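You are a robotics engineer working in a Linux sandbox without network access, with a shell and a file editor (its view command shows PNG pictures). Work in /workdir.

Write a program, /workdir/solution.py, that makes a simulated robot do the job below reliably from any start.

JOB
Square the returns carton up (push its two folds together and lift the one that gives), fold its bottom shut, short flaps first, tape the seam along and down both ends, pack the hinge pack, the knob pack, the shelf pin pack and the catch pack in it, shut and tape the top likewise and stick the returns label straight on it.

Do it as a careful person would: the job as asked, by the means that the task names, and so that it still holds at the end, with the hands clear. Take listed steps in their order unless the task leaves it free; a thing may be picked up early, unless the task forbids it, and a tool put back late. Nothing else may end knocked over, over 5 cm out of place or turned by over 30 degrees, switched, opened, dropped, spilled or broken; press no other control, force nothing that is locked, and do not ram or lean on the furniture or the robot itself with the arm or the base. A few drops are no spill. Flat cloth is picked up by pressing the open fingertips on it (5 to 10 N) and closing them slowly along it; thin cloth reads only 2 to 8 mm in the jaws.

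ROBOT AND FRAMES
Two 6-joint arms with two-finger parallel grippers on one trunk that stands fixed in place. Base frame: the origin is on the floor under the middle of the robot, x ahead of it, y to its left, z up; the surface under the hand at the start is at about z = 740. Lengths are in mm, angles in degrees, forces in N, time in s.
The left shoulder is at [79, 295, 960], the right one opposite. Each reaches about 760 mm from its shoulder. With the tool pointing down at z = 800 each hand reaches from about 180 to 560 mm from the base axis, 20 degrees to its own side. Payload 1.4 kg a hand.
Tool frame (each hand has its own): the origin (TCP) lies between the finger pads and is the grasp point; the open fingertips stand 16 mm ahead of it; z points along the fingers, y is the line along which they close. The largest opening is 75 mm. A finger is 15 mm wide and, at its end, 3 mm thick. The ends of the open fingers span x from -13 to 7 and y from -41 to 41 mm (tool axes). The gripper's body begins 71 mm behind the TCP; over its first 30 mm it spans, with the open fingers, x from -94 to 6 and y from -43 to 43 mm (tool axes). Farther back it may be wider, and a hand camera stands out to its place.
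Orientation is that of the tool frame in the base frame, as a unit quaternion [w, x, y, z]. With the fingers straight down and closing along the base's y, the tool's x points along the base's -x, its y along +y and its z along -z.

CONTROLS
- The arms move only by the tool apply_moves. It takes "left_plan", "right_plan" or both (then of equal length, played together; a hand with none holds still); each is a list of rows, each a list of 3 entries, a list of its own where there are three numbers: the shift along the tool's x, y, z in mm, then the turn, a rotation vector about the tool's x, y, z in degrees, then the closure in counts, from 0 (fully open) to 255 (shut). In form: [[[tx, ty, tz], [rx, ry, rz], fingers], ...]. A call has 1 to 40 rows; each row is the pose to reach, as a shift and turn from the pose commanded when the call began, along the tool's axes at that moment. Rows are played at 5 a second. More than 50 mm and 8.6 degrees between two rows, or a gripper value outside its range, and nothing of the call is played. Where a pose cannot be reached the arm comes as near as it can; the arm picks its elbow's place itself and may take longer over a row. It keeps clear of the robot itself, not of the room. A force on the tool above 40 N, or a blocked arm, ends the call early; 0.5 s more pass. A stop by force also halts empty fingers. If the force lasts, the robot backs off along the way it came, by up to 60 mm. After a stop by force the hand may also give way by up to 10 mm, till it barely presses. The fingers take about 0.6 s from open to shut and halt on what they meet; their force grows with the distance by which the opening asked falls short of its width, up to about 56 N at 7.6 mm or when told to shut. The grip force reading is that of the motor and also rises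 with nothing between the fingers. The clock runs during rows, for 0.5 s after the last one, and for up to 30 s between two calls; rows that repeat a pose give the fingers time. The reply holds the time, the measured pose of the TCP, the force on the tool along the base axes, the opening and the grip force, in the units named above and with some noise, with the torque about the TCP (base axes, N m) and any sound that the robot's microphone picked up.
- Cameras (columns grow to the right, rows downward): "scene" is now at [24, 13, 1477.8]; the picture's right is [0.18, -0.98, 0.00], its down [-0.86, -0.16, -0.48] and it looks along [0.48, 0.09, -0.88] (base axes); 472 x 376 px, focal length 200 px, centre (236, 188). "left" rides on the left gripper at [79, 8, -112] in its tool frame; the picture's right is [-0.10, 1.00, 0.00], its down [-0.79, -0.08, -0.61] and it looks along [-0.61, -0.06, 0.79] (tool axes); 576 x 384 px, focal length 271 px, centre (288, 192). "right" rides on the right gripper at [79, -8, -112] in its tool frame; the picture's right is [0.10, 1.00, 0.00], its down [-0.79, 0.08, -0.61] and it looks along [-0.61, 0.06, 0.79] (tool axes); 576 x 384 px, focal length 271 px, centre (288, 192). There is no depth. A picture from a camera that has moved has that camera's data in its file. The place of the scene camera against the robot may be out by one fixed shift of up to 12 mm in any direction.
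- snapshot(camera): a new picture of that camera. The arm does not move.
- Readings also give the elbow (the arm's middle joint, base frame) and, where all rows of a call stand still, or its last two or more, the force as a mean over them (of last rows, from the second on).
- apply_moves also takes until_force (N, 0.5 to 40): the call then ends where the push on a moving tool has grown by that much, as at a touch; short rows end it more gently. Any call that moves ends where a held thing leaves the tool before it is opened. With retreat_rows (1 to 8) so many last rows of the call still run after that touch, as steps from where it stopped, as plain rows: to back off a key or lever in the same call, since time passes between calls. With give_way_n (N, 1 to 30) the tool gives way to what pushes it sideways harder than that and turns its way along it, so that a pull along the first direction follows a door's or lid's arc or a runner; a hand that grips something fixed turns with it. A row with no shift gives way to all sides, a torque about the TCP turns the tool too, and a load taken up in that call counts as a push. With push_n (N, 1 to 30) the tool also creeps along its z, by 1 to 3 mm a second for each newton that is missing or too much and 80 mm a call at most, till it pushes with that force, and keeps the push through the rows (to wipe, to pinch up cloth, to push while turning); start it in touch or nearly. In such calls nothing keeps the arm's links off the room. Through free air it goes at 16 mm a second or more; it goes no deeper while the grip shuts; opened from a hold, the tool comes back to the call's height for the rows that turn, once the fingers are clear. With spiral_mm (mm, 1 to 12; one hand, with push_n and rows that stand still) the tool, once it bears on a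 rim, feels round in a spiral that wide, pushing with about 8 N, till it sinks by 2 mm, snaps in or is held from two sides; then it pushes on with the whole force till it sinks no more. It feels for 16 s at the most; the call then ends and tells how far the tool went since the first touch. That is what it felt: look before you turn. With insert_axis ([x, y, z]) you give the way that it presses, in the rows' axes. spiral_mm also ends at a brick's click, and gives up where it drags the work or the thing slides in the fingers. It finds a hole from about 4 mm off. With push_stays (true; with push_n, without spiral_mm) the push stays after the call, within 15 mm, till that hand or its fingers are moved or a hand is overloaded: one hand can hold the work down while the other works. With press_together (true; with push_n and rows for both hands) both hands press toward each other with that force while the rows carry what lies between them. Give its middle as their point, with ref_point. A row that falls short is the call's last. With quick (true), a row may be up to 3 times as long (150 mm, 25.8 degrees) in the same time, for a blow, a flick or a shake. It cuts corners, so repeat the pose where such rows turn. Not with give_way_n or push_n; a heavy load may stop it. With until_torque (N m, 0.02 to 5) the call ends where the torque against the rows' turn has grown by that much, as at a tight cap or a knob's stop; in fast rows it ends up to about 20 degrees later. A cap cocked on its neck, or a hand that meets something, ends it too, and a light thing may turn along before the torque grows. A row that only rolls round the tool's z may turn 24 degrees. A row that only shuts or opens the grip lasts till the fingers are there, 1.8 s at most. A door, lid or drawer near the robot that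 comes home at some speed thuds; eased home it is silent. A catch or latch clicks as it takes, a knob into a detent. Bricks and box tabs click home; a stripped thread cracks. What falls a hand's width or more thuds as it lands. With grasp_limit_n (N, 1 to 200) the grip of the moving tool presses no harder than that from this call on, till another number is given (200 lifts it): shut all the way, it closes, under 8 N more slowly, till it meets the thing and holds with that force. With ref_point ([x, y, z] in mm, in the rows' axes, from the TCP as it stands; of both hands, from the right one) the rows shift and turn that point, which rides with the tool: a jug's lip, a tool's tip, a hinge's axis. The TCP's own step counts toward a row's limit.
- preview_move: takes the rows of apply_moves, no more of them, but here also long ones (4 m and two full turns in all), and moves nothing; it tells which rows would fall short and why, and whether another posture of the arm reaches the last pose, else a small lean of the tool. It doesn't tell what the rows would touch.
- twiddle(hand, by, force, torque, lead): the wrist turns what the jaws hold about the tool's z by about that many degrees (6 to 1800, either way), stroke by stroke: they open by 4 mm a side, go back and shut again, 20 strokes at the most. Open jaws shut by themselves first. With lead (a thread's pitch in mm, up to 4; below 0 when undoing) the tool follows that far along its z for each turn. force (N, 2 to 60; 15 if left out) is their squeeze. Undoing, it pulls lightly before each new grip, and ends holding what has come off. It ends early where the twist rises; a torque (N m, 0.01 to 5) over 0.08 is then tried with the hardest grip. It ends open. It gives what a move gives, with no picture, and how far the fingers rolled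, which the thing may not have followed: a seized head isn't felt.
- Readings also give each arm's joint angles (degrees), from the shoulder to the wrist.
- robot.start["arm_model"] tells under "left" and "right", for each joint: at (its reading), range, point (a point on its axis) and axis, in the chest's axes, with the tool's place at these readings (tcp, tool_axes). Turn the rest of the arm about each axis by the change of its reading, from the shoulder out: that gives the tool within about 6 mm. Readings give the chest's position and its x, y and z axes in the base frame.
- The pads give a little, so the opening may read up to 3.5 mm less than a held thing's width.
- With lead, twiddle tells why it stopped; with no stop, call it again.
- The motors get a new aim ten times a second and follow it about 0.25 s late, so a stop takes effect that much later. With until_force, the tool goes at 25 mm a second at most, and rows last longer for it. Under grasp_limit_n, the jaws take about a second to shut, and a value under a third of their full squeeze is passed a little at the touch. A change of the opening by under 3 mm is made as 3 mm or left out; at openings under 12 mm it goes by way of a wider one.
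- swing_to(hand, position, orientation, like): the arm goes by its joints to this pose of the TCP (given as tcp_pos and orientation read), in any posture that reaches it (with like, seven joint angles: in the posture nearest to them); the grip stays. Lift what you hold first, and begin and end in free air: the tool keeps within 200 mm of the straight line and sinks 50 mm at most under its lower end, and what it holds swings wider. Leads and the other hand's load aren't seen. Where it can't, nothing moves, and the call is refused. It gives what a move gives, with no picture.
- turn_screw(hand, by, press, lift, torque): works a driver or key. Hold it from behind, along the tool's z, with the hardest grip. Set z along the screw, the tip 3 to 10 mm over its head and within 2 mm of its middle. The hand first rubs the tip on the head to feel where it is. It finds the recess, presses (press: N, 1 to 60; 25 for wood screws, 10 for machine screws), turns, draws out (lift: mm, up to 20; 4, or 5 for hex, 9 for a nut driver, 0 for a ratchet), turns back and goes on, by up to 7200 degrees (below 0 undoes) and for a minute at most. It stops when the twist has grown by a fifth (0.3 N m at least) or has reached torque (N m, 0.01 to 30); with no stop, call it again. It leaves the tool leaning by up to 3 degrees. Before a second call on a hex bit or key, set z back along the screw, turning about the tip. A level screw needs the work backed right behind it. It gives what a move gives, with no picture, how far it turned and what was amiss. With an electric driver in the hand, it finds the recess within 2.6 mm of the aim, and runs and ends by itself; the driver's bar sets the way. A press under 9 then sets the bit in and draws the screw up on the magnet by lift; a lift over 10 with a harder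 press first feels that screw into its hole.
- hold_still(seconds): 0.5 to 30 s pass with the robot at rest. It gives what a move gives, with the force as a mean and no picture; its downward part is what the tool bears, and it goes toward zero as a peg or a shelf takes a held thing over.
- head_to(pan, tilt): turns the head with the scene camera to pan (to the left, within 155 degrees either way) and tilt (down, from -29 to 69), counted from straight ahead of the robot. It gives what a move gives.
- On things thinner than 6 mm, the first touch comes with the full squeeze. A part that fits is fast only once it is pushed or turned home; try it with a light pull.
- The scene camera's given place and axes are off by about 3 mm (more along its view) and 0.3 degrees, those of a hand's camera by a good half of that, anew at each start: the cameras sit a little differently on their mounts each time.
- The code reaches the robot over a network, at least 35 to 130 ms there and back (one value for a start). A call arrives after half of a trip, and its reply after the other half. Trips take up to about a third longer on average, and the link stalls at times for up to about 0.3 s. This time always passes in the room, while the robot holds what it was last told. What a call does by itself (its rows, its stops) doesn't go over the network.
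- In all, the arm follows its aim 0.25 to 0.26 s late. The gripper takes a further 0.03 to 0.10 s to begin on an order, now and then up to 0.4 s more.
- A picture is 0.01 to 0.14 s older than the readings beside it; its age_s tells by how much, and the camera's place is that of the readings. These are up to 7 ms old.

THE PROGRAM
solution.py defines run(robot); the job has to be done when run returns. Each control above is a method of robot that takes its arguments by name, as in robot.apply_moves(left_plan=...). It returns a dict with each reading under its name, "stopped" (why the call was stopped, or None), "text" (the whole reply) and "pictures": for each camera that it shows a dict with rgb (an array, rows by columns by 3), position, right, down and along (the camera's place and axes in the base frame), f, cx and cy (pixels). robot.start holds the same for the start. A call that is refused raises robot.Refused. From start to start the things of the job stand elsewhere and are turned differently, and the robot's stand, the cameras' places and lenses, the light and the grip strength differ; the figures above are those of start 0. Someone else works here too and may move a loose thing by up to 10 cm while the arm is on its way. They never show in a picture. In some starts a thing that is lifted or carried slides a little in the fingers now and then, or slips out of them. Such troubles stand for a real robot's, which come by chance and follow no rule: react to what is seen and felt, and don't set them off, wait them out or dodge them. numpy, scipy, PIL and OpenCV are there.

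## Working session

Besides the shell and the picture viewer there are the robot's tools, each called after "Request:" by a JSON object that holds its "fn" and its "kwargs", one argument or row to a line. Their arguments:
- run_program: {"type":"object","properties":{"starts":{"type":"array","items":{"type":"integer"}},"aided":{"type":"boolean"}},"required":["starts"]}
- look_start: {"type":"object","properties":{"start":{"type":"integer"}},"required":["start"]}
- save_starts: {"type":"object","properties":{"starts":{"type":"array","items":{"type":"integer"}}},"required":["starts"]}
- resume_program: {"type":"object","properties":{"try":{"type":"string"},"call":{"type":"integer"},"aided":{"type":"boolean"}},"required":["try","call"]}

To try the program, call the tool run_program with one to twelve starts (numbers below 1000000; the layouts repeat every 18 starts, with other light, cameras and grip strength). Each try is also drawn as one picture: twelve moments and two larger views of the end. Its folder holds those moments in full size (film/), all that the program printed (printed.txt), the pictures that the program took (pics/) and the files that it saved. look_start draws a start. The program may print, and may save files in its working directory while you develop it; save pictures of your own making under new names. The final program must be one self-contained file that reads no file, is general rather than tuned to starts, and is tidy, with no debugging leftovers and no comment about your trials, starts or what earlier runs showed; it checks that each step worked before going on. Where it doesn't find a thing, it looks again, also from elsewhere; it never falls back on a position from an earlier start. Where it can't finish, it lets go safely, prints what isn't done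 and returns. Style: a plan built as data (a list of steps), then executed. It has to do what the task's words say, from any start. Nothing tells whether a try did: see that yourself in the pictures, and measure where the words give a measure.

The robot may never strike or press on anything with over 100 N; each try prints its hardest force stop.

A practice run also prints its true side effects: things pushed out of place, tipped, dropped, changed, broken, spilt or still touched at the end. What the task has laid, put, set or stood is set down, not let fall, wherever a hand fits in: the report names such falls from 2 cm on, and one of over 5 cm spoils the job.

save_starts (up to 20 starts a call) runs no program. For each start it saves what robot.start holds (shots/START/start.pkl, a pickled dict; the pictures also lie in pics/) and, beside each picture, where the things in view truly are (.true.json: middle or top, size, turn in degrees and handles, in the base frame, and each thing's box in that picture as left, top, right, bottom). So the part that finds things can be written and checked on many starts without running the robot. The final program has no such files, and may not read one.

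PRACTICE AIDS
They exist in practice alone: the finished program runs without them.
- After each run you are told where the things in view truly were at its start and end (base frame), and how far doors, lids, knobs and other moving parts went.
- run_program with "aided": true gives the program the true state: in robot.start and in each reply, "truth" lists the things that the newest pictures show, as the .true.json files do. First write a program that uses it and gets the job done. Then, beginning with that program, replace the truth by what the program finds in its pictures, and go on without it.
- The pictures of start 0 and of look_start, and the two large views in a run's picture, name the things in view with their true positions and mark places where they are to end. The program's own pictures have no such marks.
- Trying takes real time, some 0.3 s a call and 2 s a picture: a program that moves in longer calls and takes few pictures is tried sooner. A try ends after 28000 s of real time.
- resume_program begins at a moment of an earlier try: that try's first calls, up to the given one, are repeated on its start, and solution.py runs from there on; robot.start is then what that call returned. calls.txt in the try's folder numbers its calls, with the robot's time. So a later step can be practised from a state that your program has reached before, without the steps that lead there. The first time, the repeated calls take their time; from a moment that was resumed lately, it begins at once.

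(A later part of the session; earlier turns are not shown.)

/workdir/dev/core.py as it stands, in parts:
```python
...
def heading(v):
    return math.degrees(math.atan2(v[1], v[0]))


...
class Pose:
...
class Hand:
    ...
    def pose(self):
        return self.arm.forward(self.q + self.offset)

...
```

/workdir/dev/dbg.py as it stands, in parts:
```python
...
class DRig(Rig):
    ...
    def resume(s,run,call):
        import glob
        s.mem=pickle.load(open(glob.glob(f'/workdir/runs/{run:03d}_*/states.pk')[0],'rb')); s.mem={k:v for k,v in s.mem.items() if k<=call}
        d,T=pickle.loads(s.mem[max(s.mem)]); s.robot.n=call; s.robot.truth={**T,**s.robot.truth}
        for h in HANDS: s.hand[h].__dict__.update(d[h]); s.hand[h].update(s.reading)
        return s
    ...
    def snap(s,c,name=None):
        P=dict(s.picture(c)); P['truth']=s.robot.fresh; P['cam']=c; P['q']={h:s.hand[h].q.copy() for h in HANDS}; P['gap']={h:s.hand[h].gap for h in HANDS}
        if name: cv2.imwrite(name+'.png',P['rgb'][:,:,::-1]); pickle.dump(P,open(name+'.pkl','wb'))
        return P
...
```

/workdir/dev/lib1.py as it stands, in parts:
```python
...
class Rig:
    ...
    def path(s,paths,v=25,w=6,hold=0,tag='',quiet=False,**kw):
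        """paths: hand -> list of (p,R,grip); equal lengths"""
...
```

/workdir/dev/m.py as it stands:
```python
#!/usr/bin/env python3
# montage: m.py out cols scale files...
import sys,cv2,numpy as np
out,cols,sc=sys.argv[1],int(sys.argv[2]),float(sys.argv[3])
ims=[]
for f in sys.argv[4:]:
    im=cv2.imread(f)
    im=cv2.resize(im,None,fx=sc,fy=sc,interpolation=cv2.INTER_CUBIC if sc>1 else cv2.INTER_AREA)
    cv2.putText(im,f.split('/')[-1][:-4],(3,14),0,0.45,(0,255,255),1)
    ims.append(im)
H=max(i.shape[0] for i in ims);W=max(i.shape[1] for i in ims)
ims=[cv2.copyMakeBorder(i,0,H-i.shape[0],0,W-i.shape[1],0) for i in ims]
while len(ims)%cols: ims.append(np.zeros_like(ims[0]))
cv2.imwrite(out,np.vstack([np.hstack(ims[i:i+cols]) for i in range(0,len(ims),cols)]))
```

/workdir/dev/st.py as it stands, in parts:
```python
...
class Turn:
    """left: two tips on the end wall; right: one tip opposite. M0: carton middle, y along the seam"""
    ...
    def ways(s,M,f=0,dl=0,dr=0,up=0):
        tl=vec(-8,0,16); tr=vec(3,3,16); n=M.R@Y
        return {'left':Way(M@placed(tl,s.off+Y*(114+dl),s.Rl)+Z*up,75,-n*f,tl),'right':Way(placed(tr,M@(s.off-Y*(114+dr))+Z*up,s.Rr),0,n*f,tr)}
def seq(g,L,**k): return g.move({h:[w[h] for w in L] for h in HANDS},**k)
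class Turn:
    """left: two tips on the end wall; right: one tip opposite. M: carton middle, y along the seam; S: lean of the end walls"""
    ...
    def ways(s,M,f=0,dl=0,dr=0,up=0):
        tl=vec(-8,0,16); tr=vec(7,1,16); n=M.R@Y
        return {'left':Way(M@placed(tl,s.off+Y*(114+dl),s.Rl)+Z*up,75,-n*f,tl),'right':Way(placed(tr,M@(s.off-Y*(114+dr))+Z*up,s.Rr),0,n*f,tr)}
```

```bash
cd /workdir; ./lg | cut -c1-330; R=$(ls -d runs/* | tail -1); python3 dev/m.py v/a.png 2 1 $R/{R0,R1}.png
```

```text
/workdir/runs/031_start5
[15] l p=396 -13 858 e=1 -1 1|0 -1 0 F=-2 14 4 g=75/0 q=33 28 142 -52 50 -71
[15] r p=389 -268 856 e=-1 1 -2|-0 0 0 F=0 -13 -0 g=0/42 q=-23 44 108 50 11 -20
  ##  front[393, -119, 742] 0  left [395, -18, 823]82.3  [-1.0, 0.02, 0.0] right[390, -242, 823]82.3  [-1.0, 0.02, 0.0] back [392, -141, 904]97.7  [-1.0, 0.02, 0.0]
[17] r p=391 -269 870 e=1 0 -4|-1 -1 0 F=2 -10 -3 g=0/42 q=-23 42 108 52 11 -20
  ## right up front[394, -119, 748] 3  left [395, -18, 823]78.6  [-1.0, 0.01, 0.0] right[392, -242, 836]78.6  [-1.0, 0.01, 0.0] back [393, -141, 910]101.4  [-1.0, 0.01, 0.0]
[20] r p=391 -269 858 e=1 1 -1|-1 -1 0 F=-2 -9 0 g=0/42 q=-23 44 108 49 11 -19
  ##  front[394, -119, 742] 0  left [395, -18, 823]81.7  [-1.0, 0.01, 0.0] right[393, -242, 824]81.7  [-1.0, 0.01, 0.0] back [394, -141, 905]98.3  [-1.0, 0.01, 0.0]
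[23] l p=397 -14 875 e=2 -2 2|-0 -2 0 F=-1 10 -1 g=75/0 q=33 24 141 -49 50 -71
  ## left up front[394, -119, 742] 0  right[393, -241, 824]82.2  [-1.0, 0.01, 0.0] left [395, -17, 823]82.2  [-1.0, 0.01, 0.0] back [393, -140, 905]97.9  [-1.0, 0.01, 0.0]
[25] r p=392 -268 870 e=1 1 -4|-1 -0 0 F=1 -8 -2 g=0/43 q=-23 42 108 52 11 -19
  ## both up front[394, -119, 748] 3  right[392, -241, 836]78.9  [-1.0, 0.01, 0.0] left [394, -17, 823]78.9  [-1.0, 0.01, 0.0] back [393, -140, 911]101.1  [-1.0, 0.01, 0.0]
[27] l p=392 -18 900 e=-3 -6 2|-1 -1 -2 F=1 6 -3 g=75/0 q=33 19 140 -43 49 -71
[27] r p=390 -267 896 e=0 2 -3|-0 -0 0 F=-0 -6 -2 g=0/42 q=-23 38 107 56 11 -19
  ##  front[391, -121, 761] 10  right[391, -240, 862]73.5  [-1.0, 0.0, -0.01] left [390, -19, 824]73.5  [-1.0, 0.0, -0.01] back [390, -138, 924]106.6  [-1.0, 0.0, -0.01]
  ##  front[391, -121, 762] 10  right[391, -239, 863]73.3  [-1.0, -0.01, -0.01] left [390, -19, 824]73.3  [-1.0, -0.01, -0.01] back [390, -138, 924]106.7  [-1.0, -0.01, -0.01]
[31] l p=391 -20 900 e=-4 -8 -2|0 -0 -1 F=-1 11 0 g=75/0 q=34 18 140 -40 49 -71
[31] r p=392 -264 904 e=2 5 0|0 -0 -0 F=4 -12 0 g=0/42 q=-22 36 109 53 10 -16
  ##  front[392, -119, 766] 12  right[393, -237, 871]70.5  [-1.0, -0.02, -0.01] left [389, -19, 824]70.5  [-1.0, -0.02, -0.01] back [390, -137, 928]109.5  [-1.0, -0.02, -0.01]

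right_tcp_pos: [390.1, -261.3, 912.4]
right_orientation: [0.094, 0.144, 0.749, 0.639]
right_contact_force: [3.9, -11.7, 0.1]
right_mean force: [3.0, -11.9, 0.14]
right_torque: [-0.04, 0.04, 0.01]
right_finger_gap: 0.0
right_finger_force: 42.5
right_joint angles: [-22.4, 36.1, 0.0, 108.6, 53.4, 10.0, -15.7]
right_elbow: [222.1, -366.9, 1173.0]
left joints allow a turn about the tool's z of: [40.0, -190.0]
right joints allow a turn about the tool's z of: [140.0, -110.0]
chest position: [-0.1, 0.1, 960.1]
chest axes: [[1.0, 0.0, 0.0], [0.0, 1.0, 0.0], [0.0, 0.0, 1.0]]
head pan, tilt: [6.2, 60.0]
```

```bash
cd /workdir; cat > solution.py <<'E'
import sys; sys.path.insert(0,'/workdir/dev')
from st import *
def run(robot):
    g=DRig(robot,5).resume(30,12); g.verbose=False
    def tell(n=''):
        g.snap('scene'); T=g.robot.fresh; print('  ##',n,*[f"{k[15:20]}{[int(x) for x in t['centre']]}" for k,t in T.items() if k.endswith(('left wall','right wall'))],T['returns carton left wall']['now'],'F',g.left.force,g.right.force,'z',round(g.left.pose().p[2]))
    for gam,gap,phi,oz in ((18,75,-52,34),(18,68,-52,34),(18,0,-52,34),(8,75,-52,34),(18,75,-52,10),(18,75,-30,34),(0,75,-52,34)):
        g.snap('scene'); t=g.robot.truth; a,b=(vec(*t[f'returns carton {s} wall']['centre']) for s in HANDS); sg=90-t['returns carton left wall']['now']
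        M=Pose((a+b)/2,rot(Z,heading(a-b)-90)); T=Turn(M,phi,(0,oz),gam,S=rot(X,sg))
        def W(M,f=0,d=-2):
            w=T.ways(M,f,d,d); w['left'].gap=gap; return w
        seq(g,[W(M,0,12)],rest=3); seq(g,[W(M),W(M,10)],step=6,rest=2); tell(f'{gam} {gap} {phi} {oz}')
        seq(g,[W(M+Z*16,10)],step=5,rest=1); tell('   up'); g.snap('left',f'L{gam}_{gap}_{-phi}_{oz}')
        seq(g,[W(M,10),W(M),W(M,0,12)],step=6,rest=1)
    robot.head_to(pan=150,tilt=-20)
E
```

```text
(no output)
```

Request:
{"fn": "resume_program", "kwargs": {
  "try": "030_start5",
  "call": 12,
  "aided": true
}}

```text
start 5: the program ran to its end; ended at 114 s after 57 calls; force stops 0; side effects: none; picture: runs/032_start5/film.png
truly, at the start (base frame, mm): returns carton middle [393.0, -97.0, 742.0], turned -90.0 degrees; hinge pack middle [292.0, 218.0, 760.0], turned 31.0 degrees; returns carton inside top [346.0, -97.0, 823.0], turned -90.0 degrees; knob pack middle [344.0, 339.0, 759.0], turned 170.0 degrees; shelf pin pack middle [500.0, 291.0, 755.0], turned 85.0 degrees; catch pack middle [422.0, 123.0, 757.0], turned 173.0 degrees; returns label middle [558.0, 144.0, 815.0], turned -94.0 degrees; returns carton left bottom flap middle [304.0, -67.0, 748.0], turned to 0.0 degrees (shut 90.0, open 0.0); returns carton front bottom flap middle [300.0, -97.0, 742.0], turned to 0.0 degrees (shut 90.0, open 0.0); returns carton left wall middle [394.0, -67.0, 748.0], turned to 2.0 degrees (shut 90.0, open 0.0); returns carton back bottom flap middle [299.0, -257.0, 751.0], turned to 0.0 degrees (shut 90.0, open 0.0); returns carton back wall middle [393.0, -257.0, 751.0], turned to 178.0 degrees (shut 90.0, open 0.0); returns carton left top flap middle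 [483.0, -67.0, 748.0], turned to 0.0 degrees (shut 90.0, open 0.0); returns carton front top flap middle [487.0, -97.0, 742.0], turned to 0.0 degrees (shut 90.0, open 0.0); returns carton back top flap middle [487.0, -257.0, 751.0], turned to 0.0 degrees (shut 90.0, open 0.0); label feeder middle [583.0, 142.0, 777.0], turned -94.0 degrees
truly, at the end (base frame, mm): catch pack middle [422.0, 123.0, 757.0], turned 173.0 degrees; returns carton left wall middle [411.0, 38.0, 814.0], turned to 59.6 degrees (shut 90.0, open 0.0); returns carton right wall middle [426.0, -184.0, 812.0], turned to 59.6 degrees (shut 90.0, open 0.0); returns carton left bottom flap middle [321.0, 32.0, 814.0], turned to -0.0 degrees (shut 90.0, open 0.0); returns carton right bottom flap middle [337.0, -191.0, 812.0], turned to -0.0 degrees (shut 90.0, open 0.0); returns carton left top flap middle [500.0, 43.0, 813.0], turned to 2.3 degrees (shut 90.0, open 0.0); returns carton right top flap middle [516.0, -178.0, 812.0], turned to -0.0 degrees (shut 90.0, open 0.0); returns carton back wall middle [421.0, -113.0, 884.0], turned to 120.4 degrees (shut 90.0, open 0.0); returns carton back bottom flap middle [328.0, -120.0, 884.0], turned to 0.0 degrees (shut 90.0, open 0.0); returns carton back top flap middle [515.0, -107.0, 884.0], turned to 0.0 degrees (shut 90.0, open 0.0); carton leaflet middle [745.0, -219.0, 873.0], turned -85.0 degrees
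truly, parts that move: returns carton left bottom flap turns from 90 (shut) to 0 (open) degrees: 0 at the start, 0 to 0 on the way, -0 at the end; returns carton front bottom flap turns from 90 (shut) to 0 (open) degrees: 0 at the start, 0 to 0.3 on the way, 0.3 at the end; returns carton left wall turns from 90 (shut) to 0 (open) degrees: 2 at the start, 2 to 81.9 on the way, 59.6 at the end; returns carton back bottom flap turns from 90 (shut) to 0 (open) degrees: 0 at the start, 0 to 0 on the way, 0 at the end; returns carton back wall turns from 90 (shut) to 0 (open) degrees: 178 at the start, 98.1 to 178 on the way, 120.4 at the end; returns carton left top flap turns from 90 (shut) to 0 (open) degrees: 0 at the start, 0 to 3.4 on the way, 2.3 at the end; returns carton front top flap turns from 90 (shut) to 0 (open) degrees: 0 at the start, 0 to 0 on the way, 0 at the end; returns carton back top flap turns from 90 (shut) to 0 (open) degrees: 0 at the start, 0 to 0 on the way, 0 at the end
```

```bash
cd /workdir; ./lg | cut -c1-330
```

```text
/workdir/runs/032_start5
  ## 18 75 -52 34 left [396, -18, 823] right[392, -242, 823] 81.7 F [ 0.1 11.   0.2] [  0.8 -11.5   0.3] z 859
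  ##    up right[393, -241, 837] left [394, -18, 823] 78.7 F [-0.3  7.3 -1.3] [ 0.7 -6.6 -1.5] z 876
  ## 18 68 -52 34 left [396, -11, 823] right[395, -235, 823] 81.4 F [1.5 9.6 0.7] [-1.3 -8.2  0.3] z 860
  ##    up right[397, -235, 836] left [395, -12, 823] 77.8 F [-0.2  8.1 -0.8] [ 2.6 -9.  -1.9] z 878
  ## 18 0 -52 34 left [396, -5, 823] right[400, -229, 822] 80.6 F [-1.9 11.5  1.3] [  1.3 -11.1  -1.4] z 860
  ##    up right[398, -217, 841] left [396, 5, 818] 60.3 F [ 0.6  2.2 -2.1] [ 1.2 -3.5 -2. ] z 885
  ## 8 75 -52 34 right[404, -207, 826] left [400, 16, 814] 55.9 F [-1.2  4.5  1.6] [ 0.7 -5.1 -1.7] z 854
  ##    up right[402, -206, 843] left [398, 15, 816] 55.9 F [-0.7  1.3 -2.7] [ 1.1 -2.3 -2.1] z 874
  ## 18 75 -52 10 right[409, -202, 829] left [400, 20, 813] 54.4 F [ 0.1  6.2 -0.7] [ 1.  -3.3 -2.2] z 832
  ##    up right[407, -200, 845] left [401, 21, 815] 53.8 F [ 0.   1.  -2.3] [ 1.8 -2.3 -3.5] z 858
  ## 18 75 -30 34 right[422, -196, 833] left [404, 26, 813] 53.4 F [-0.8  4.5 -0.3] [-0.2 -1.2 -0.6] z 853
  ##    up right[420, -194, 845] left [404, 27, 814] 52.3 F [ 0.2  2.9 -2. ] [ 1.7 -2.8 -2.5] z 874
  ## 0 75 -52 34 left [408, 37, 816] right[429, -185, 814] 60.2 F [-4.4 11.2  0.9] [  0.4 -10.7  -0.2] z 846
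  ##    up right[426, -181, 826] left [411, 41, 815] 57.5 F [ 1.   5.5 -2. ] [ 1.7 -8.  -2.3] z 863
```

```bash
cd /workdir; ls; ls dev runs; wc -l dev/*.py; cat dev/core.py
```

```text
dev
lg
pics
runs
shots
solution.py
start0
v
dev:
__pycache__
ba.py
ba1.py
ba2.py
base0.py
core.py
dbg.py
dry.py
fitfk.py
fitk.py
gunm.py
lay.py
lib1.py
m.py
orth18.py
outl.py
shape.py
srch1.py
srch2.py
srch3.py
st.py
state

runs:
002_start16
003_start16
004_start16
005_start5
006_start5
007_start5
008_start5
009_start5
010_start5
011_start5
012_start5
013_start5
014_start5
015_start5
016_start5
017_start5
018_start5
019_start5
020_start5
021_start5
022_start5
023_start5
024_start5
025_start5
026_start5
027_start5
028_start5
029_start5
030_start5
031_start5
032_start5
   82 dev/ba.py
   58 dev/ba1.py
   40 dev/ba2.py
   48 dev/base0.py
  304 dev/core.py
   68 dev/dbg.py
   17 dev/dry.py
   29 dev/fitfk.py
   33 dev/fitk.py
   15 dev/gunm.py
   26 dev/lay.py
   81 dev/lib1.py
   14 dev/m.py
   13 dev/orth18.py
   32 dev/outl.py
   78 dev/shape.py
   23 dev/srch1.py
   20 dev/srch2.py
   33 dev/srch3.py
   61 dev/st.py
 1075 total
import math
import re

import cv2
import numpy as np
from scipy.spatial.transform import Rotation

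X, Y, Z = np.eye(3)
HANDS = ("left", "right")


# ---------------------------------------------------------------- geometry

def vec(*a):
    return np.array(a, float)


def unit(v):
    v = np.asarray(v, float)
    return v / np.linalg.norm(v)


def rot(axis, deg):
    x, y, z = unit(axis)
    k = np.array([[0, -z, y], [z, 0, -x], [-y, x, 0]])
    a = math.radians(deg)
    return np.eye(3) + math.sin(a) * k + (1 - math.cos(a)) * k @ k


def rotvec(R):
    return np.degrees(Rotation.from_matrix(R).as_rotvec())


def from_rotvec(v):
    return Rotation.from_rotvec(np.radians(v)).as_matrix()


def sind(a):
    return np.sin(np.radians(a))


def cosd(a):
    return np.cos(np.radians(a))


def wrap(a, period=360.0):
    return (a + period / 2) % period - period / 2


def heading(v):
    return math.degrees(math.atan2(v[1], v[0]))


def axes(z, y):
    """The frame with this z axis whose y axis is nearest to y."""
    z = unit(z)
    y = unit(np.asarray(y, float) - z * np.dot(y, z))
    return np.column_stack([np.cross(y, z), y, z])


class Pose:
    def __init__(self, p=(0, 0, 0), R=None):
        self.p = np.array(p, float)
        self.R = np.eye(3) if R is None else np.array(R, float)

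    def __matmul__(self, other):
        if isinstance(other, Pose):
            return Pose(self.p + self.R @ other.p, self.R @ other.R)
        return np.asarray(other, float) @ self.R.T + self.p

    def __add__(self, shift):
        return Pose(self.p + shift, self.R)

    def __sub__(self, shift):
        return Pose(self.p - shift, self.R)

    def inv(self):
        return Pose(-self.R.T @ self.p, self.R.T)

    def turned(self, axis, deg, about):
        R = rot(axis, deg)
        return Pose(about + R @ (self.p - about), R @ self.R)

    def toward(self, other, part, point=(0, 0, 0)):
        """Part of the way to the other pose; the given point of the frame goes straight."""
        R = self.R @ from_rotvec(rotvec(self.R.T @ other.R) * part)
        return placed(point, (self @ point) * (1 - part) + (other @ point) * part, R)

    def distance(self, other):
        return np.linalg.norm(self.p - other.p), np.linalg.norm(rotvec(self.R.T @ other.R))


def placed(point, where, R):
    """The pose with orientation R that has its own point at where."""
    return Pose(np.asarray(where, float) - R @ np.asarray(point, float), R)


DOWN = axes(-Z, Y)


# ---------------------------------------------------------------- the arms

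class Arm:
    """Closed-form kinematics of one arm, with its six joint angles in degrees."""
    LOW = vec(-148, -88, 2, -88, 2, -118)
    HIGH = vec(173, 118, 175, 88, 178, 118)
    HUB, UPPER, FORE, CRANK, WRIST = 19.9, 264.1, 252.3, 13.82, 74.0
    TOOL = vec(43.95, 0, 166.3)
    STIFFNESS = vec(200, 350, 280, 20, 15, 12) * 1000 * math.pi / 180

    def __init__(self, hand):
        self.side = 1 if hand == "right" else -1
        self.base = vec(60, -300 * self.side, 959.6)

    def joints(self, q):
        """Shoulder, elbow, wrist pitch joint and wrist centre."""
        out = rot(Z, self.side * q[0]) @ X
        points = [self.base + out * self.HUB]
        for length, angle in ((self.UPPER, q[1]), (self.FORE, q[1] + q[2] - self.CRANK),
                              (self.WRIST, q[1] + q[2] + q[3])):
            points.append(points[-1] + length * (out * sind(angle) + Z * cosd(angle)))
        return points

    def forward(self, q):
        s = self.side
        R = (rot(Z, s * q[0]) @ rot(Y, q[1] + q[2] + q[3] - 180) @ rot(X, s * (90 - q[4]))
             @ DOWN @ rot(Z, s * q[5]))
        return Pose(self.joints(q)[3] + R @ self.TOOL, R)

    def inverse(self, pose):
        """Joint angles for the pose, and the degrees left to the nearest joint stop."""
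        s = self.side
        w = pose.p - pose.R @ self.TOOL - self.base
        swing = heading(w)
        R = rot(Z, -swing) @ pose.R
        yaw = math.degrees(math.asin(max(-1.0, min(1.0, R[1, 2]))))
        pitch = math.degrees(math.atan2(R[0, 2], R[2, 2])) % 360
        roll = heading(((rot(Y, pitch - 180) @ rot(X, yaw) @ DOWN).T @ R)[:, 0])
        r = math.hypot(w[0], w[1]) - self.HUB - self.WRIST * sind(pitch)
        z = w[2] - self.WRIST * cosd(pitch)
        c = (r * r + z * z - self.UPPER ** 2 - self.FORE ** 2) / (2 * self.UPPER * self.FORE)
        bend = math.degrees(math.acos(max(-1.0, min(1.0, c))))
        upper = math.degrees(math.atan2(r, z) - math.atan2(self.FORE * sind(bend),
                                                           self.UPPER + self.FORE * cosd(bend)))
        elbow = bend + self.CRANK
        q = vec(s * swing, upper, elbow, pitch - upper - elbow, 90 - s * yaw, s * roll)
        room = min((q - self.LOW).min(), (self.HIGH - q).min(), bend - 15 - 200 * max(0.0, c - 1))
        return q, room

    def jacobian(self, q, point):
        """Shift of the point (rows 0 to 2) and turn (rows 3 to 5) for a radian of each joint."""
        s = self.side
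        shoulder, elbow, wrist, centre = self.joints(q)
        swing = rot(Z, s * q[0])
        pitch = swing @ Y
        yaw = -s * swing @ rot(Y, q[1] + q[2] + q[3] - 180) @ X
        spin = np.array([s * Z, pitch, pitch, pitch, yaw, s * self.forward(q).R[:, 2]])
        pivots = np.array([self.base, shoulder, elbow, wrist, centre, centre])
        return np.vstack([np.cross(spin, point - pivots).T, spin.T])

    def lead(self, q, point, force):
        """The joint angles by which the aim must lead for the point to exert this force."""
        return self.jacobian(q, point)[:3].T @ force / self.STIFFNESS


class Failure(Exception):
    """A step cannot be completed."""


def closure(gap):
    return float(np.clip(255 * (1 - gap / 75), 0, 255))


class Way:
    """A waypoint: tool pose, finger gap, and a force to exert at a point of the tool."""

    def __init__(self, pose=None, gap=None, push=(0, 0, 0), at=(0, 0, 0)):
        self.pose, self.gap = pose, gap
        self.push, self.at = np.array(push, float), np.array(at, float)


class Hand:
    def __init__(self, name, reading):
        self.name = name
        self.arm = Arm(name)
        self.offset = np.zeros(6)
        self.trim = np.zeros(6)
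        self.load = None
        self.update(reading)
        self.sent = self.arm.forward(self.q)
        self.aim = Way(self.pose(), 0.0 if self.squeeze > 3 else self.gap)

    def update(self, reading):
        self.q = np.delete(np.array(reading[self.name + "_joint angles"], float), 2)
        self.gap = reading[self.name + "_finger_gap"]
        self.squeeze = reading[self.name + "_finger_force"]
        self.force = np.array(reading[self.name + "_contact_force"], float)

    def pose(self):
        return self.arm.forward(self.q + self.offset)

    def room(self, pose):
        return self.arm.inverse(pose)[1]

    def motor_angles(self, way):
        """What the motors have to aim at for the waypoint, with the push and the load's sag."""
        q = self.arm.inverse(way.pose)[0]
        lead = self.arm.lead(q, way.pose @ way.at, way.push)
        if self.load is not None:
            lead += self.arm.lead(q, way.pose @ self.load[1], Z * self.load[0])
        return np.clip(q - self.offset + self.trim + lead, Arm.LOW + 0.5, Arm.HIGH - 0.5)


class Rig:
    """Moves the hands through true poses, allowing for joint offsets and soft joints."""

    def __init__(self, robot):
        self.robot = robot
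        self.reading = robot.start
        self.hand = {name: Hand(name, robot.start) for name in HANDS}
        self.left, self.right = self.hand["left"], self.hand["right"]

    def take(self, reading):
        self.reading = reading
        for hand in self.hand.values():
            hand.update(reading)

    def move(self, paths, step=30.0, turn=7.0, rest=0, **options):
        """Plays waypoint lists of equal length, by hand name. False if the move was stopped."""
        hands = [self.hand[name] for name in paths]
        last = {hand: hand.aim for hand in hands}
        rows = {hand: [] for hand in hands}
        for stage in zip(*paths.values()):
            goal, count = {}, 1
            for hand, way in zip(hands, stage):
                way = way if isinstance(way, Way) else Way(way)
                goal[hand] = Way(way.pose or last[hand].pose,
                                 last[hand].gap if way.gap is None else way.gap, way.push, way.at)
                shift, angle = last[hand].pose.distance(goal[hand].pose)
                shift = max(shift, np.linalg.norm(last[hand].pose @ way.at - goal[hand].pose @ way.at))
                shift += 2.5 * np.linalg.norm(way.push - last[hand].push)
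                count = max(count, math.ceil(shift / step - 1e-6), math.ceil(angle / turn - 1e-6))
            for hand in hands:
                a, b = last[hand], goal[hand]
                at = b.at if b.at.any() or b.push.any() or not a.push.any() else a.at
                for k in range(1, count + 1):
                    part = k / count
                    rows[hand].append(Way(a.pose.toward(b.pose, part, at), b.gap,
                                          a.push + (b.push - a.push) * part, at))
            last = goal
        for hand in hands:
            rows[hand] += rows[hand][-1:] * rest
        return self.play(rows, options)

    def play(self, rows, options):
        hands = list(rows)
        queue, before = [], {hand: hand.sent for hand in hands}
        for ways in zip(*rows.values()):
            poses = {hand: hand.arm.forward(hand.motor_angles(way)) for hand, way in zip(hands, ways)}
            sizes = [before[hand].distance(poses[hand]) for hand in hands]
            count = max(1, max(math.ceil(max(shift / 48, angle / 8.3)) for shift, angle in sizes))
            for k in range(1, count + 1):
                queue.append({hand: (before[hand].toward(poses[hand], k / count), way)
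                              for hand, way in zip(hands, ways)})
            before = poses
        while queue:
            count = 1
            while count < min(40, len(queue)) and all(
                    hand.sent.distance(queue[count][hand][0])[1] < 160 for hand in hands):
                count += 1
            part, queue = queue[:count], queue[count:]
            plans = {}
            for hand in hands:
                steps = [(hand.sent.inv() @ row[hand][0], row[hand][1].gap) for row in part]
                plans[hand.name + "_plan"] = [[pose.p.tolist(), rotvec(pose.R).tolist(), closure(gap)]
                                              for pose, gap in steps]
            self.take(self.robot.apply_moves(**plans, **options))
            if self.reading["stopped"] or "out of reach" in self.reading["text"]:
                self.halted(hands, part)
                return False
            for hand in hands:
                hand.sent, hand.aim = part[-1][hand]
        return True

    def halted(self, hands, rows):
        """After a stop the command is the measured pose, or lies on the path as far as the tool got."""
        text = self.reading["stopped"] or self.reading["text"]
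        found = re.search(r"row (\d+)", text)
        rows = rows[:int(found.group(1))] if found else rows
        for hand in hands:
            now = hand.arm.forward(hand.q)
            path = [(hand.sent, hand.aim)] + [row[hand] for row in rows]
            tries = [(a[0].toward(b[0], part), a[1], b[1], part)
                     for a, b in list(zip(path, path[1:]))[-6:] for part in np.linspace(0, 1, 11)]
            sent, a, b, part = min(tries, key=lambda t: np.dot(t[0].distance(now), (1, 2)))
            hand.sent, hand.aim = sent, Way(a.pose.toward(b.pose, part), b.gap, b.push, b.at)
            if "now the measured" in text:
                hand.sent, hand.aim = now, Way(hand.pose(), b.gap)

    def go(self, name, *ways, **options):
        return self.move({name: ways}, **options)

    def picture(self, camera):
        return self.robot.snapshot(camera=camera)["pictures"][camera]
```

```bash
cd /workdir; cat dev/shape.py dev/dbg.py dev/st.py; cat solution.py; cat lg
```

```text
from core import *

TABLE = 740.0
TIP = vec(-1, 0, 16)


def line(a, b, count):
    return np.linspace(np.array(a, float), np.array(b, float), count)


def finger_outline():
    """Points on the edges of one finger, whose pad lies in the plane y = 0."""
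    levels = [(16, -8, 7, 3), (0, -25, 8, 7), (-20, -45, 9, 14), (-35, -66, 10, 22), (-48, -95, 10, 30),
              (-66, -95, 10, 30)]
    points = []
    for a, b in zip(levels, levels[1:]):
        for z, back, front, thick in line(a, b, 3)[:2]:
            for x in np.linspace(back, front, 2 + int((front - back) / 25)):
                points += [(x, 0, z, 0), (x, thick, z, 0)]
    return np.array(points)


FINGER = finger_outline()
BODY = np.array([(x, y, -78, 8) for x in np.linspace(-86, -2, 5) for y in np.linspace(-37, 37, 5)]
                + [(-44, 0, z, 30) for z in (-105, -125, -145, -166)] + [(-82, 0, -98, 14)]
                + [(x, 0, -123, 5) for x in (0, 15, 30, 45, 60)], float)


def outline(arm, pose, gap):
    """Balls (x, y, z, radius) that cover the hand and the arm with the tool at this pose."""
    finger = FINGER + (0, gap / 2, 0, 0)
    tool = np.vstack([finger, finger * (1, -1, 1, 1), BODY, [(82, -8 * arm.side, -120, 17)]])
    tool[:, :3] = pose @ tool[:, :3]
    shoulder, elbow, wrist, centre = arm.joints(arm.inverse(pose)[0])
    back = unit(np.cross(centre - wrist, np.cross(Z, (centre - arm.base) * (1, 1, 0))))
    links = [line((*shoulder, 45), (*elbow, 45), 7)[2:], line((*elbow, 45), (*wrist, 35), 8),
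             line((*(wrist + 30 * back), 38), (*(centre + 65 * back), 38), 3), [(*(centre + 35 * back), 32)]]
    return np.vstack([tool, *links])


class Block:
    """An oriented box."""

    def __init__(self, pose, size):
        self.pose, self.half = pose, np.array(size, float) / 2

    def clearance(self, balls):
        d = np.abs(self.pose.inv() @ balls[:, :3]) - self.half
        return (np.linalg.norm(np.maximum(d, 0), axis=1) + np.minimum(d.max(axis=1), 0) - balls[:, 3]).min()


def apart(a, b):
    return (np.linalg.norm(a[:, None, :3] - b[None, :, :3], axis=2) - a[:, 3:] - b[:, 3]).min()


PLATE = Block(Pose((36, 0, 888)), (228, 794, 16))
TABLE_TOP = Block(Pose((600, 0, TABLE - 50)), (900, 2000, 100))


def flap(frame, end, side, angle, short):
    """The frame of a flap: origin mid-hinge on its outer face, x out along it, z its outward normal.

    frame: the carton's middle (x along the seam, z toward the top); end: 1 top, -1 bottom."""
    out = (X if short else Y) * side
    along = Z * end * cosd(angle) - out * sind(angle)
    normal = out * cosd(angle) + Z * end * sind(angle)
    hinge = out * (112 if short else 82) + Z * end * (49 if short else 53)
    return frame @ Pose(hinge + 2 * normal, np.column_stack([along, np.cross(normal, along), normal]))


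def flap_block(frame, end, side, angle, short):
    length, width = (82, 150) if short else (80, 216)
    return Block(flap(frame, end, side, angle, short) @ Pose((length / 2, 0, -2)), (length, width, 4))


def walls(frame):
    return ([Block(frame @ Pose((0, 82 * s, 0)), (228, 4, 106)) for s in (1, -1)]
            + [Block(frame @ Pose((112 * s, 0, 0)), (4, 168, 96)) for s in (1, -1)])
import sys,pickle,os,time
from core import *
import builtins
def log(*a,**k):
    with open('log.txt','a') as f: builtins.print(*a,file=f)
if not os.environ.get('DRY'): print=log
np.set_printoptions(precision=1,suppress=True,linewidth=220)
OFF={5:{'left':[0.91,0.16,-0.5,-2.56,0.75,-1.13],'right':[-0.06,0.21,-0.22,-1.66,1.66,-1.18]}}
class Spy:
    def __init__(s,robot):
        s.r=robot; s.start=robot.start; s.Refused=robot.Refused; s.n=0; s.truth={}; s.fresh={}; s.note(robot.start)
    def note(s,r):
        if r.get('truth') is not None: s.fresh={t['name']:t for t in r['truth']}; s.truth.update(s.fresh)
    def __getattr__(s,name):
        def f(**kw):
            r=getattr(s.r,name)(**kw)
            if name!='preview_move': s.n+=1
            s.note(r); return r
        return f
class DRig(Rig):
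    verbose=True; abort=True; mem={}
    def keep(s):
        s.mem[s.robot.n]=pickle.dumps(({h:s.hand[h].__dict__ for h in HANDS},s.robot.truth)); pickle.dump(s.mem,open('states.pk','wb'))
    def resume(s,run,call):
        import glob
        s.mem=pickle.load(open(glob.glob(f'/workdir/runs/{run:03d}_*/states.pk')[0],'rb')); s.mem={k:v for k,v in s.mem.items() if k<=call}
        d,T=pickle.loads(s.mem[max(s.mem)]); s.robot.n=call; s.robot.truth={**T,**s.robot.truth}
        for h in HANDS: s.hand[h].__dict__.update(d[h]); s.hand[h].update(s.reading)
        return s
    def __init__(s,robot,off=None):
        super().__init__(robot if isinstance(robot,Spy) else Spy(robot))
        if off:
            for h in HANDS: s.hand[h].offset=np.array(OFF[off][h],float); s.hand[h].aim.pose=s.hand[h].pose()
    def play(s,rows,options):
        for hand,ws in rows.items():
            m=min(hand.room(w.pose) for w in ws)
            if m<1: print('  !! room',hand.name,round(m,1))
        ok=super().play(rows,options)
        if s.verbose or not ok:
            for hand in rows: s.show(hand)
        known=('clock','left_','right_','chest','head pan','left joints','right joints','stopped','stops so far')
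        ex=[l for l in s.reading['text'].split('\n') if not l.startswith(known)]
        if ex or not ok: print('    TEXT',ex,(s.reading['stopped'] or '')[:400])
        s.keep()
        if not ok and s.abort and not any(k.startswith('until') for k in options): raise SystemExit('stopped')
        return ok
    def show(s,hand):
        p=hand.pose(); a=hand.aim.pose
        with open('stiff.txt','a') as f: f.write(' '.join('%.3f'%x for x in np.r_[hand.arm.side,hand.q,hand.arm.inverse(hand.sent)[0]-hand.q,hand.force,s.reading[hand.name+'_torque']])+'\n')
        I=lambda v:' '.join('%.0f'%x for x in v)
        print(f"[{s.robot.n}] {hand.name[0]} p={I(p.p)} e={I(p.p-a.p)}|{I(rotvec(p.R@a.R.T))} F={I(hand.force)} g={hand.gap:.0f}/{hand.squeeze:.0f} q={I(hand.q)}")
    def snap(s,c,name=None):
        P=dict(s.picture(c)); P['truth']=s.robot.fresh; P['cam']=c; P['q']={h:s.hand[h].q.copy() for h in HANDS}; P['gap']={h:s.hand[h].gap for h in HANDS}
        if name: cv2.imwrite(name+'.png',P['rgb'][:,:,::-1]); pickle.dump(P,open(name+'.pkl','wb'))
        return P
    def state(s,tag=''):
        T=s.robot.fresh
        ab=lambda k:''.join(w[0] for w in k.split()[2:]).replace('f','F',1 if k.split()[2]=='front' else 0)
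        print('   ##',tag,' '.join(f"{ab(k)}={t['now']:.0f}" for k,t in sorted(T.items()) if 'now' in t and abs(t['now'])>.5),
              *[f"{k[8:] if k.startswith('returns') else k}:{[int(x) for x in t.get('centre',t.get('top'))]} y{t['yaw']:.0f} t{t.get('tilt')}" for k,t in T.items() if 'now' not in t and not any(w in k for w in('pack','label','leaflet','inside'))])
    def save(s,name):
        pickle.dump({h:{k:v for k,v in s.hand[h].__dict__.items()} for h in HANDS},open(f'/workdir/dev/state/{name}.pk','wb')); print('SAVED',name,'at call',s.robot.n)
    def load(s,name):
        d=pickle.load(open(f'/workdir/dev/state/{name}.pk','rb'))
        for h in HANDS: s.hand[h].__dict__.update(d[h]); s.hand[h].update(s.reading)
def look_pose(h,target,look,side,dist,off=16):
    R=axes(look,side)@rot(Y,off)
    return placed(vec(79,8 if h=='left' else -8,-112.8),np.array(target,float)-unit(look)*dist,R)
from dbg import *
from shape import *
def dump(g,*words):
    g.snap('scene')
    for k,t in g.robot.fresh.items():
        if any(w in k for w in words): print('    ',k[8:],{a:b for a,b in t.items() if a in('centre','top','pivot','axis','now','yaw','tilt')})
def lean(toward,deg,side):
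    """tool pointing down, its tip leaning toward a direction, closing axis near side"""
    return axes(-Z*cosd(deg)+unit(toward)*sind(deg),side)
def look(g,n=None): g.snap('scene',n); g.state(n or '')
def sq_ways(c,yaw):
    u=rot(Z,yaw)@X; c=vec(c[0],c[1],TABLE)
    A=c-u*110+Z*4; C=c+u*270+Z*9.6
    Rl=lean(u,35,-u); nl=vec(-1,-3,16); nr=vec(-1,-15,16)
    l=lambda d,z=0,f=0:Way(placed(nl,A-u*d+Z*z,Rl),0,u*f,at=nl)
    def r(th,d=0,z=0,f=0,down=0):
        R=lean(-u,np.interp(th,(20,88,170),(30,10,10)),-u)
        return Way(placed(nr,C+u*(d+160*(cosd(th+2)-1))+Z*(z-5.6+160*sind(th+2)),R),30,-u*f-Z*down,at=nr)
    return l,r
def square(g,c,yaw):
    l,r=sq_ways(c,yaw)
    g.move({'left':[l(12,150),l(12,25)],'right':[r(0,10,150),r(0,10,25)]},rest=2)
    g.move({'left':[l(12),l(-4)],'right':[r(0,10),r(0,-4)]},step=4,rest=2)
    st=((0,16),(3,18),(8,18),(14,16),(25,12),(40,8),(55,5),(70,4),(80,3),(86,3))
    g.move({'left':[l(0,0,f*.9) for th,f in st[:4]],'right':[r(th,0,0,f) for th,f in st[:4]]},step=5,rest=1)
    g.move({'left':[l(0,0,f*.9) for th,f in st[4:]],'right':[r(th,0,0,f) for th,f in st[4:]]},step=8,rest=1)
    return l,r
def overfold(g,l,r,s):
    g.move({'left':[l(-s,0,3)]*3,'right':[r(86,s,0,3),r(95,s,-2,3),r(105,s,-3,3,5)]},step=10,rest=1)
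    g.go('left',l(-s+20,10),l(-s+60,160),l(-s+120,200))
    g.go('right',*[r(t,s,-3,0,4) for t in np.linspace(105,132,5)],step=8,rest=2); look(g)
    g.go('right',*[r(t,s,-2) for t in np.linspace(132,56,12)],r(56,s+15,10),r(56,s+15,50),step=12,rest=1); look(g,'free')
GR={'right':(50,1),'left':(30,-1)}
def palm(h,M,phi,d=0,f=0,z=0,gr=None):
    """M: carton middle, y along the seam (to the left); two fingertips on the end wall"""
    gam,cam=(gr or GR)[h]; s=1 if h=='right' else -1; n=Y*s
    R=rot(Y,phi)@axes(n*cosd(gam)-Z*sind(gam),X*cam*s)
    tip=vec(7 if cam>0 else -8,0,16)
    return Way(M@placed(tip,-n*(114+d),R)+Z*z,75,M.R@n*f,tip)
def overfold(g,l,r,s):
    g.move({'left':[l(-s,0,3)]*3,'right':[r(86,s,0,3),r(95,s,-2,3),r(105,s,-3,3,5)]},step=10,rest=1)
    g.go('left',l(-s+20,10),l(-s+60,160),l(-s+120,200))
    g.go('right',*[r(t,s,-3,0,4) for t in np.linspace(105,131,5)],step=8,rest=5); look(g)
    g.go('right',*[r(t,s,-1) for t in np.linspace(131,100,6)],r(90,s,4),r(80,s,8),r(70,s,15),r(70,s+15,60),step=10,rest=1); look(g,'free')
class Turn:
    """left: two tips on the end wall; right: one tip opposite. M0: carton middle, y along the seam"""
    def __init__(s,M0,phi,off,gam=20):
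        s.M0=M0; s.off=vec(off[0],0,off[1]); s.Rl=rot(Y,phi)@axes(-Y*cosd(gam)-Z*sind(gam),X)
        s.Rr=M0.R@axes(unit(vec(.3,1,-.5)),Z)
    def ways(s,M,f=0,dl=0,dr=0,up=0):
        tl=vec(-8,0,16); tr=vec(3,3,16); n=M.R@Y
        return {'left':Way(M@placed(tl,s.off+Y*(114+dl),s.Rl)+Z*up,75,-n*f,tl),'right':Way(placed(tr,M@(s.off-Y*(114+dr))+Z*up,s.Rr),0,n*f,tr)}
def seq(g,L,**k): return g.move({h:[w[h] for w in L] for h in HANDS},**k)
class Turn:
    """left: two tips on the end wall; right: one tip opposite. M: carton middle, y along the seam; S: lean of the end walls"""
    def __init__(s,M0,phi,off,gam=18,S=np.eye(3),zr=(.3,.93,-.2)):
        s.off=S@vec(off[0],0,off[1]); s.Rl=S@rot(Y,phi)@axes(-Y*cosd(gam)-Z*sind(gam),X)
        s.Rr=M0.R@axes(zr,Z)
    def ways(s,M,f=0,dl=0,dr=0,up=0):
        tl=vec(-8,0,16); tr=vec(7,1,16); n=M.R@Y
        return {'left':Way(M@placed(tl,s.off+Y*(114+dl),s.Rl)+Z*up,75,-n*f,tl),'right':Way(placed(tr,M@(s.off-Y*(114+dr))+Z*up,s.Rr),0,n*f,tr)}
import sys; sys.path.insert(0,'/workdir/dev')
from st import *
def run(robot):
    g=DRig(robot,5).resume(30,12); g.verbose=False
    def tell(n=''):
        g.snap('scene'); T=g.robot.fresh; print('  ##',n,*[f"{k[15:20]}{[int(x) for x in t['centre']]}" for k,t in T.items() if k.endswith(('left wall','right wall'))],T['returns carton left wall']['now'],'F',g.left.force,g.right.force,'z',round(g.left.pose().p[2]))
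    for gam,gap,phi,oz in ((18,75,-52,34),(18,68,-52,34),(18,0,-52,34),(8,75,-52,34),(18,75,-52,10),(18,75,-30,34),(0,75,-52,34)):
        g.snap('scene'); t=g.robot.truth; a,b=(vec(*t[f'returns carton {s} wall']['centre']) for s in HANDS); sg=90-t['returns carton left wall']['now']
        M=Pose((a+b)/2,rot(Z,heading(a-b)-90)); T=Turn(M,phi,(0,oz),gam,S=rot(X,sg))
        def W(M,f=0,d=-2):
            w=T.ways(M,f,d,d); w['left'].gap=gap; return w
        seq(g,[W(M,0,12)],rest=3); seq(g,[W(M),W(M,10)],step=6,rest=2); tell(f'{gam} {gap} {phi} {oz}')
        seq(g,[W(M+Z*16,10)],step=5,rest=1); tell('   up'); g.snap('left',f'L{gam}_{gap}_{-phi}_{oz}')
        seq(g,[W(M,10),W(M),W(M,0,12)],step=6,rest=1)
    robot.head_to(pan=150,tilt=-20)
#!/bin/bash
d=$(ls -d /workdir/runs/* | tail -${1:-1} | head -1); echo $d; cat $d/log.txt | cut -c1-${2:-190}
```

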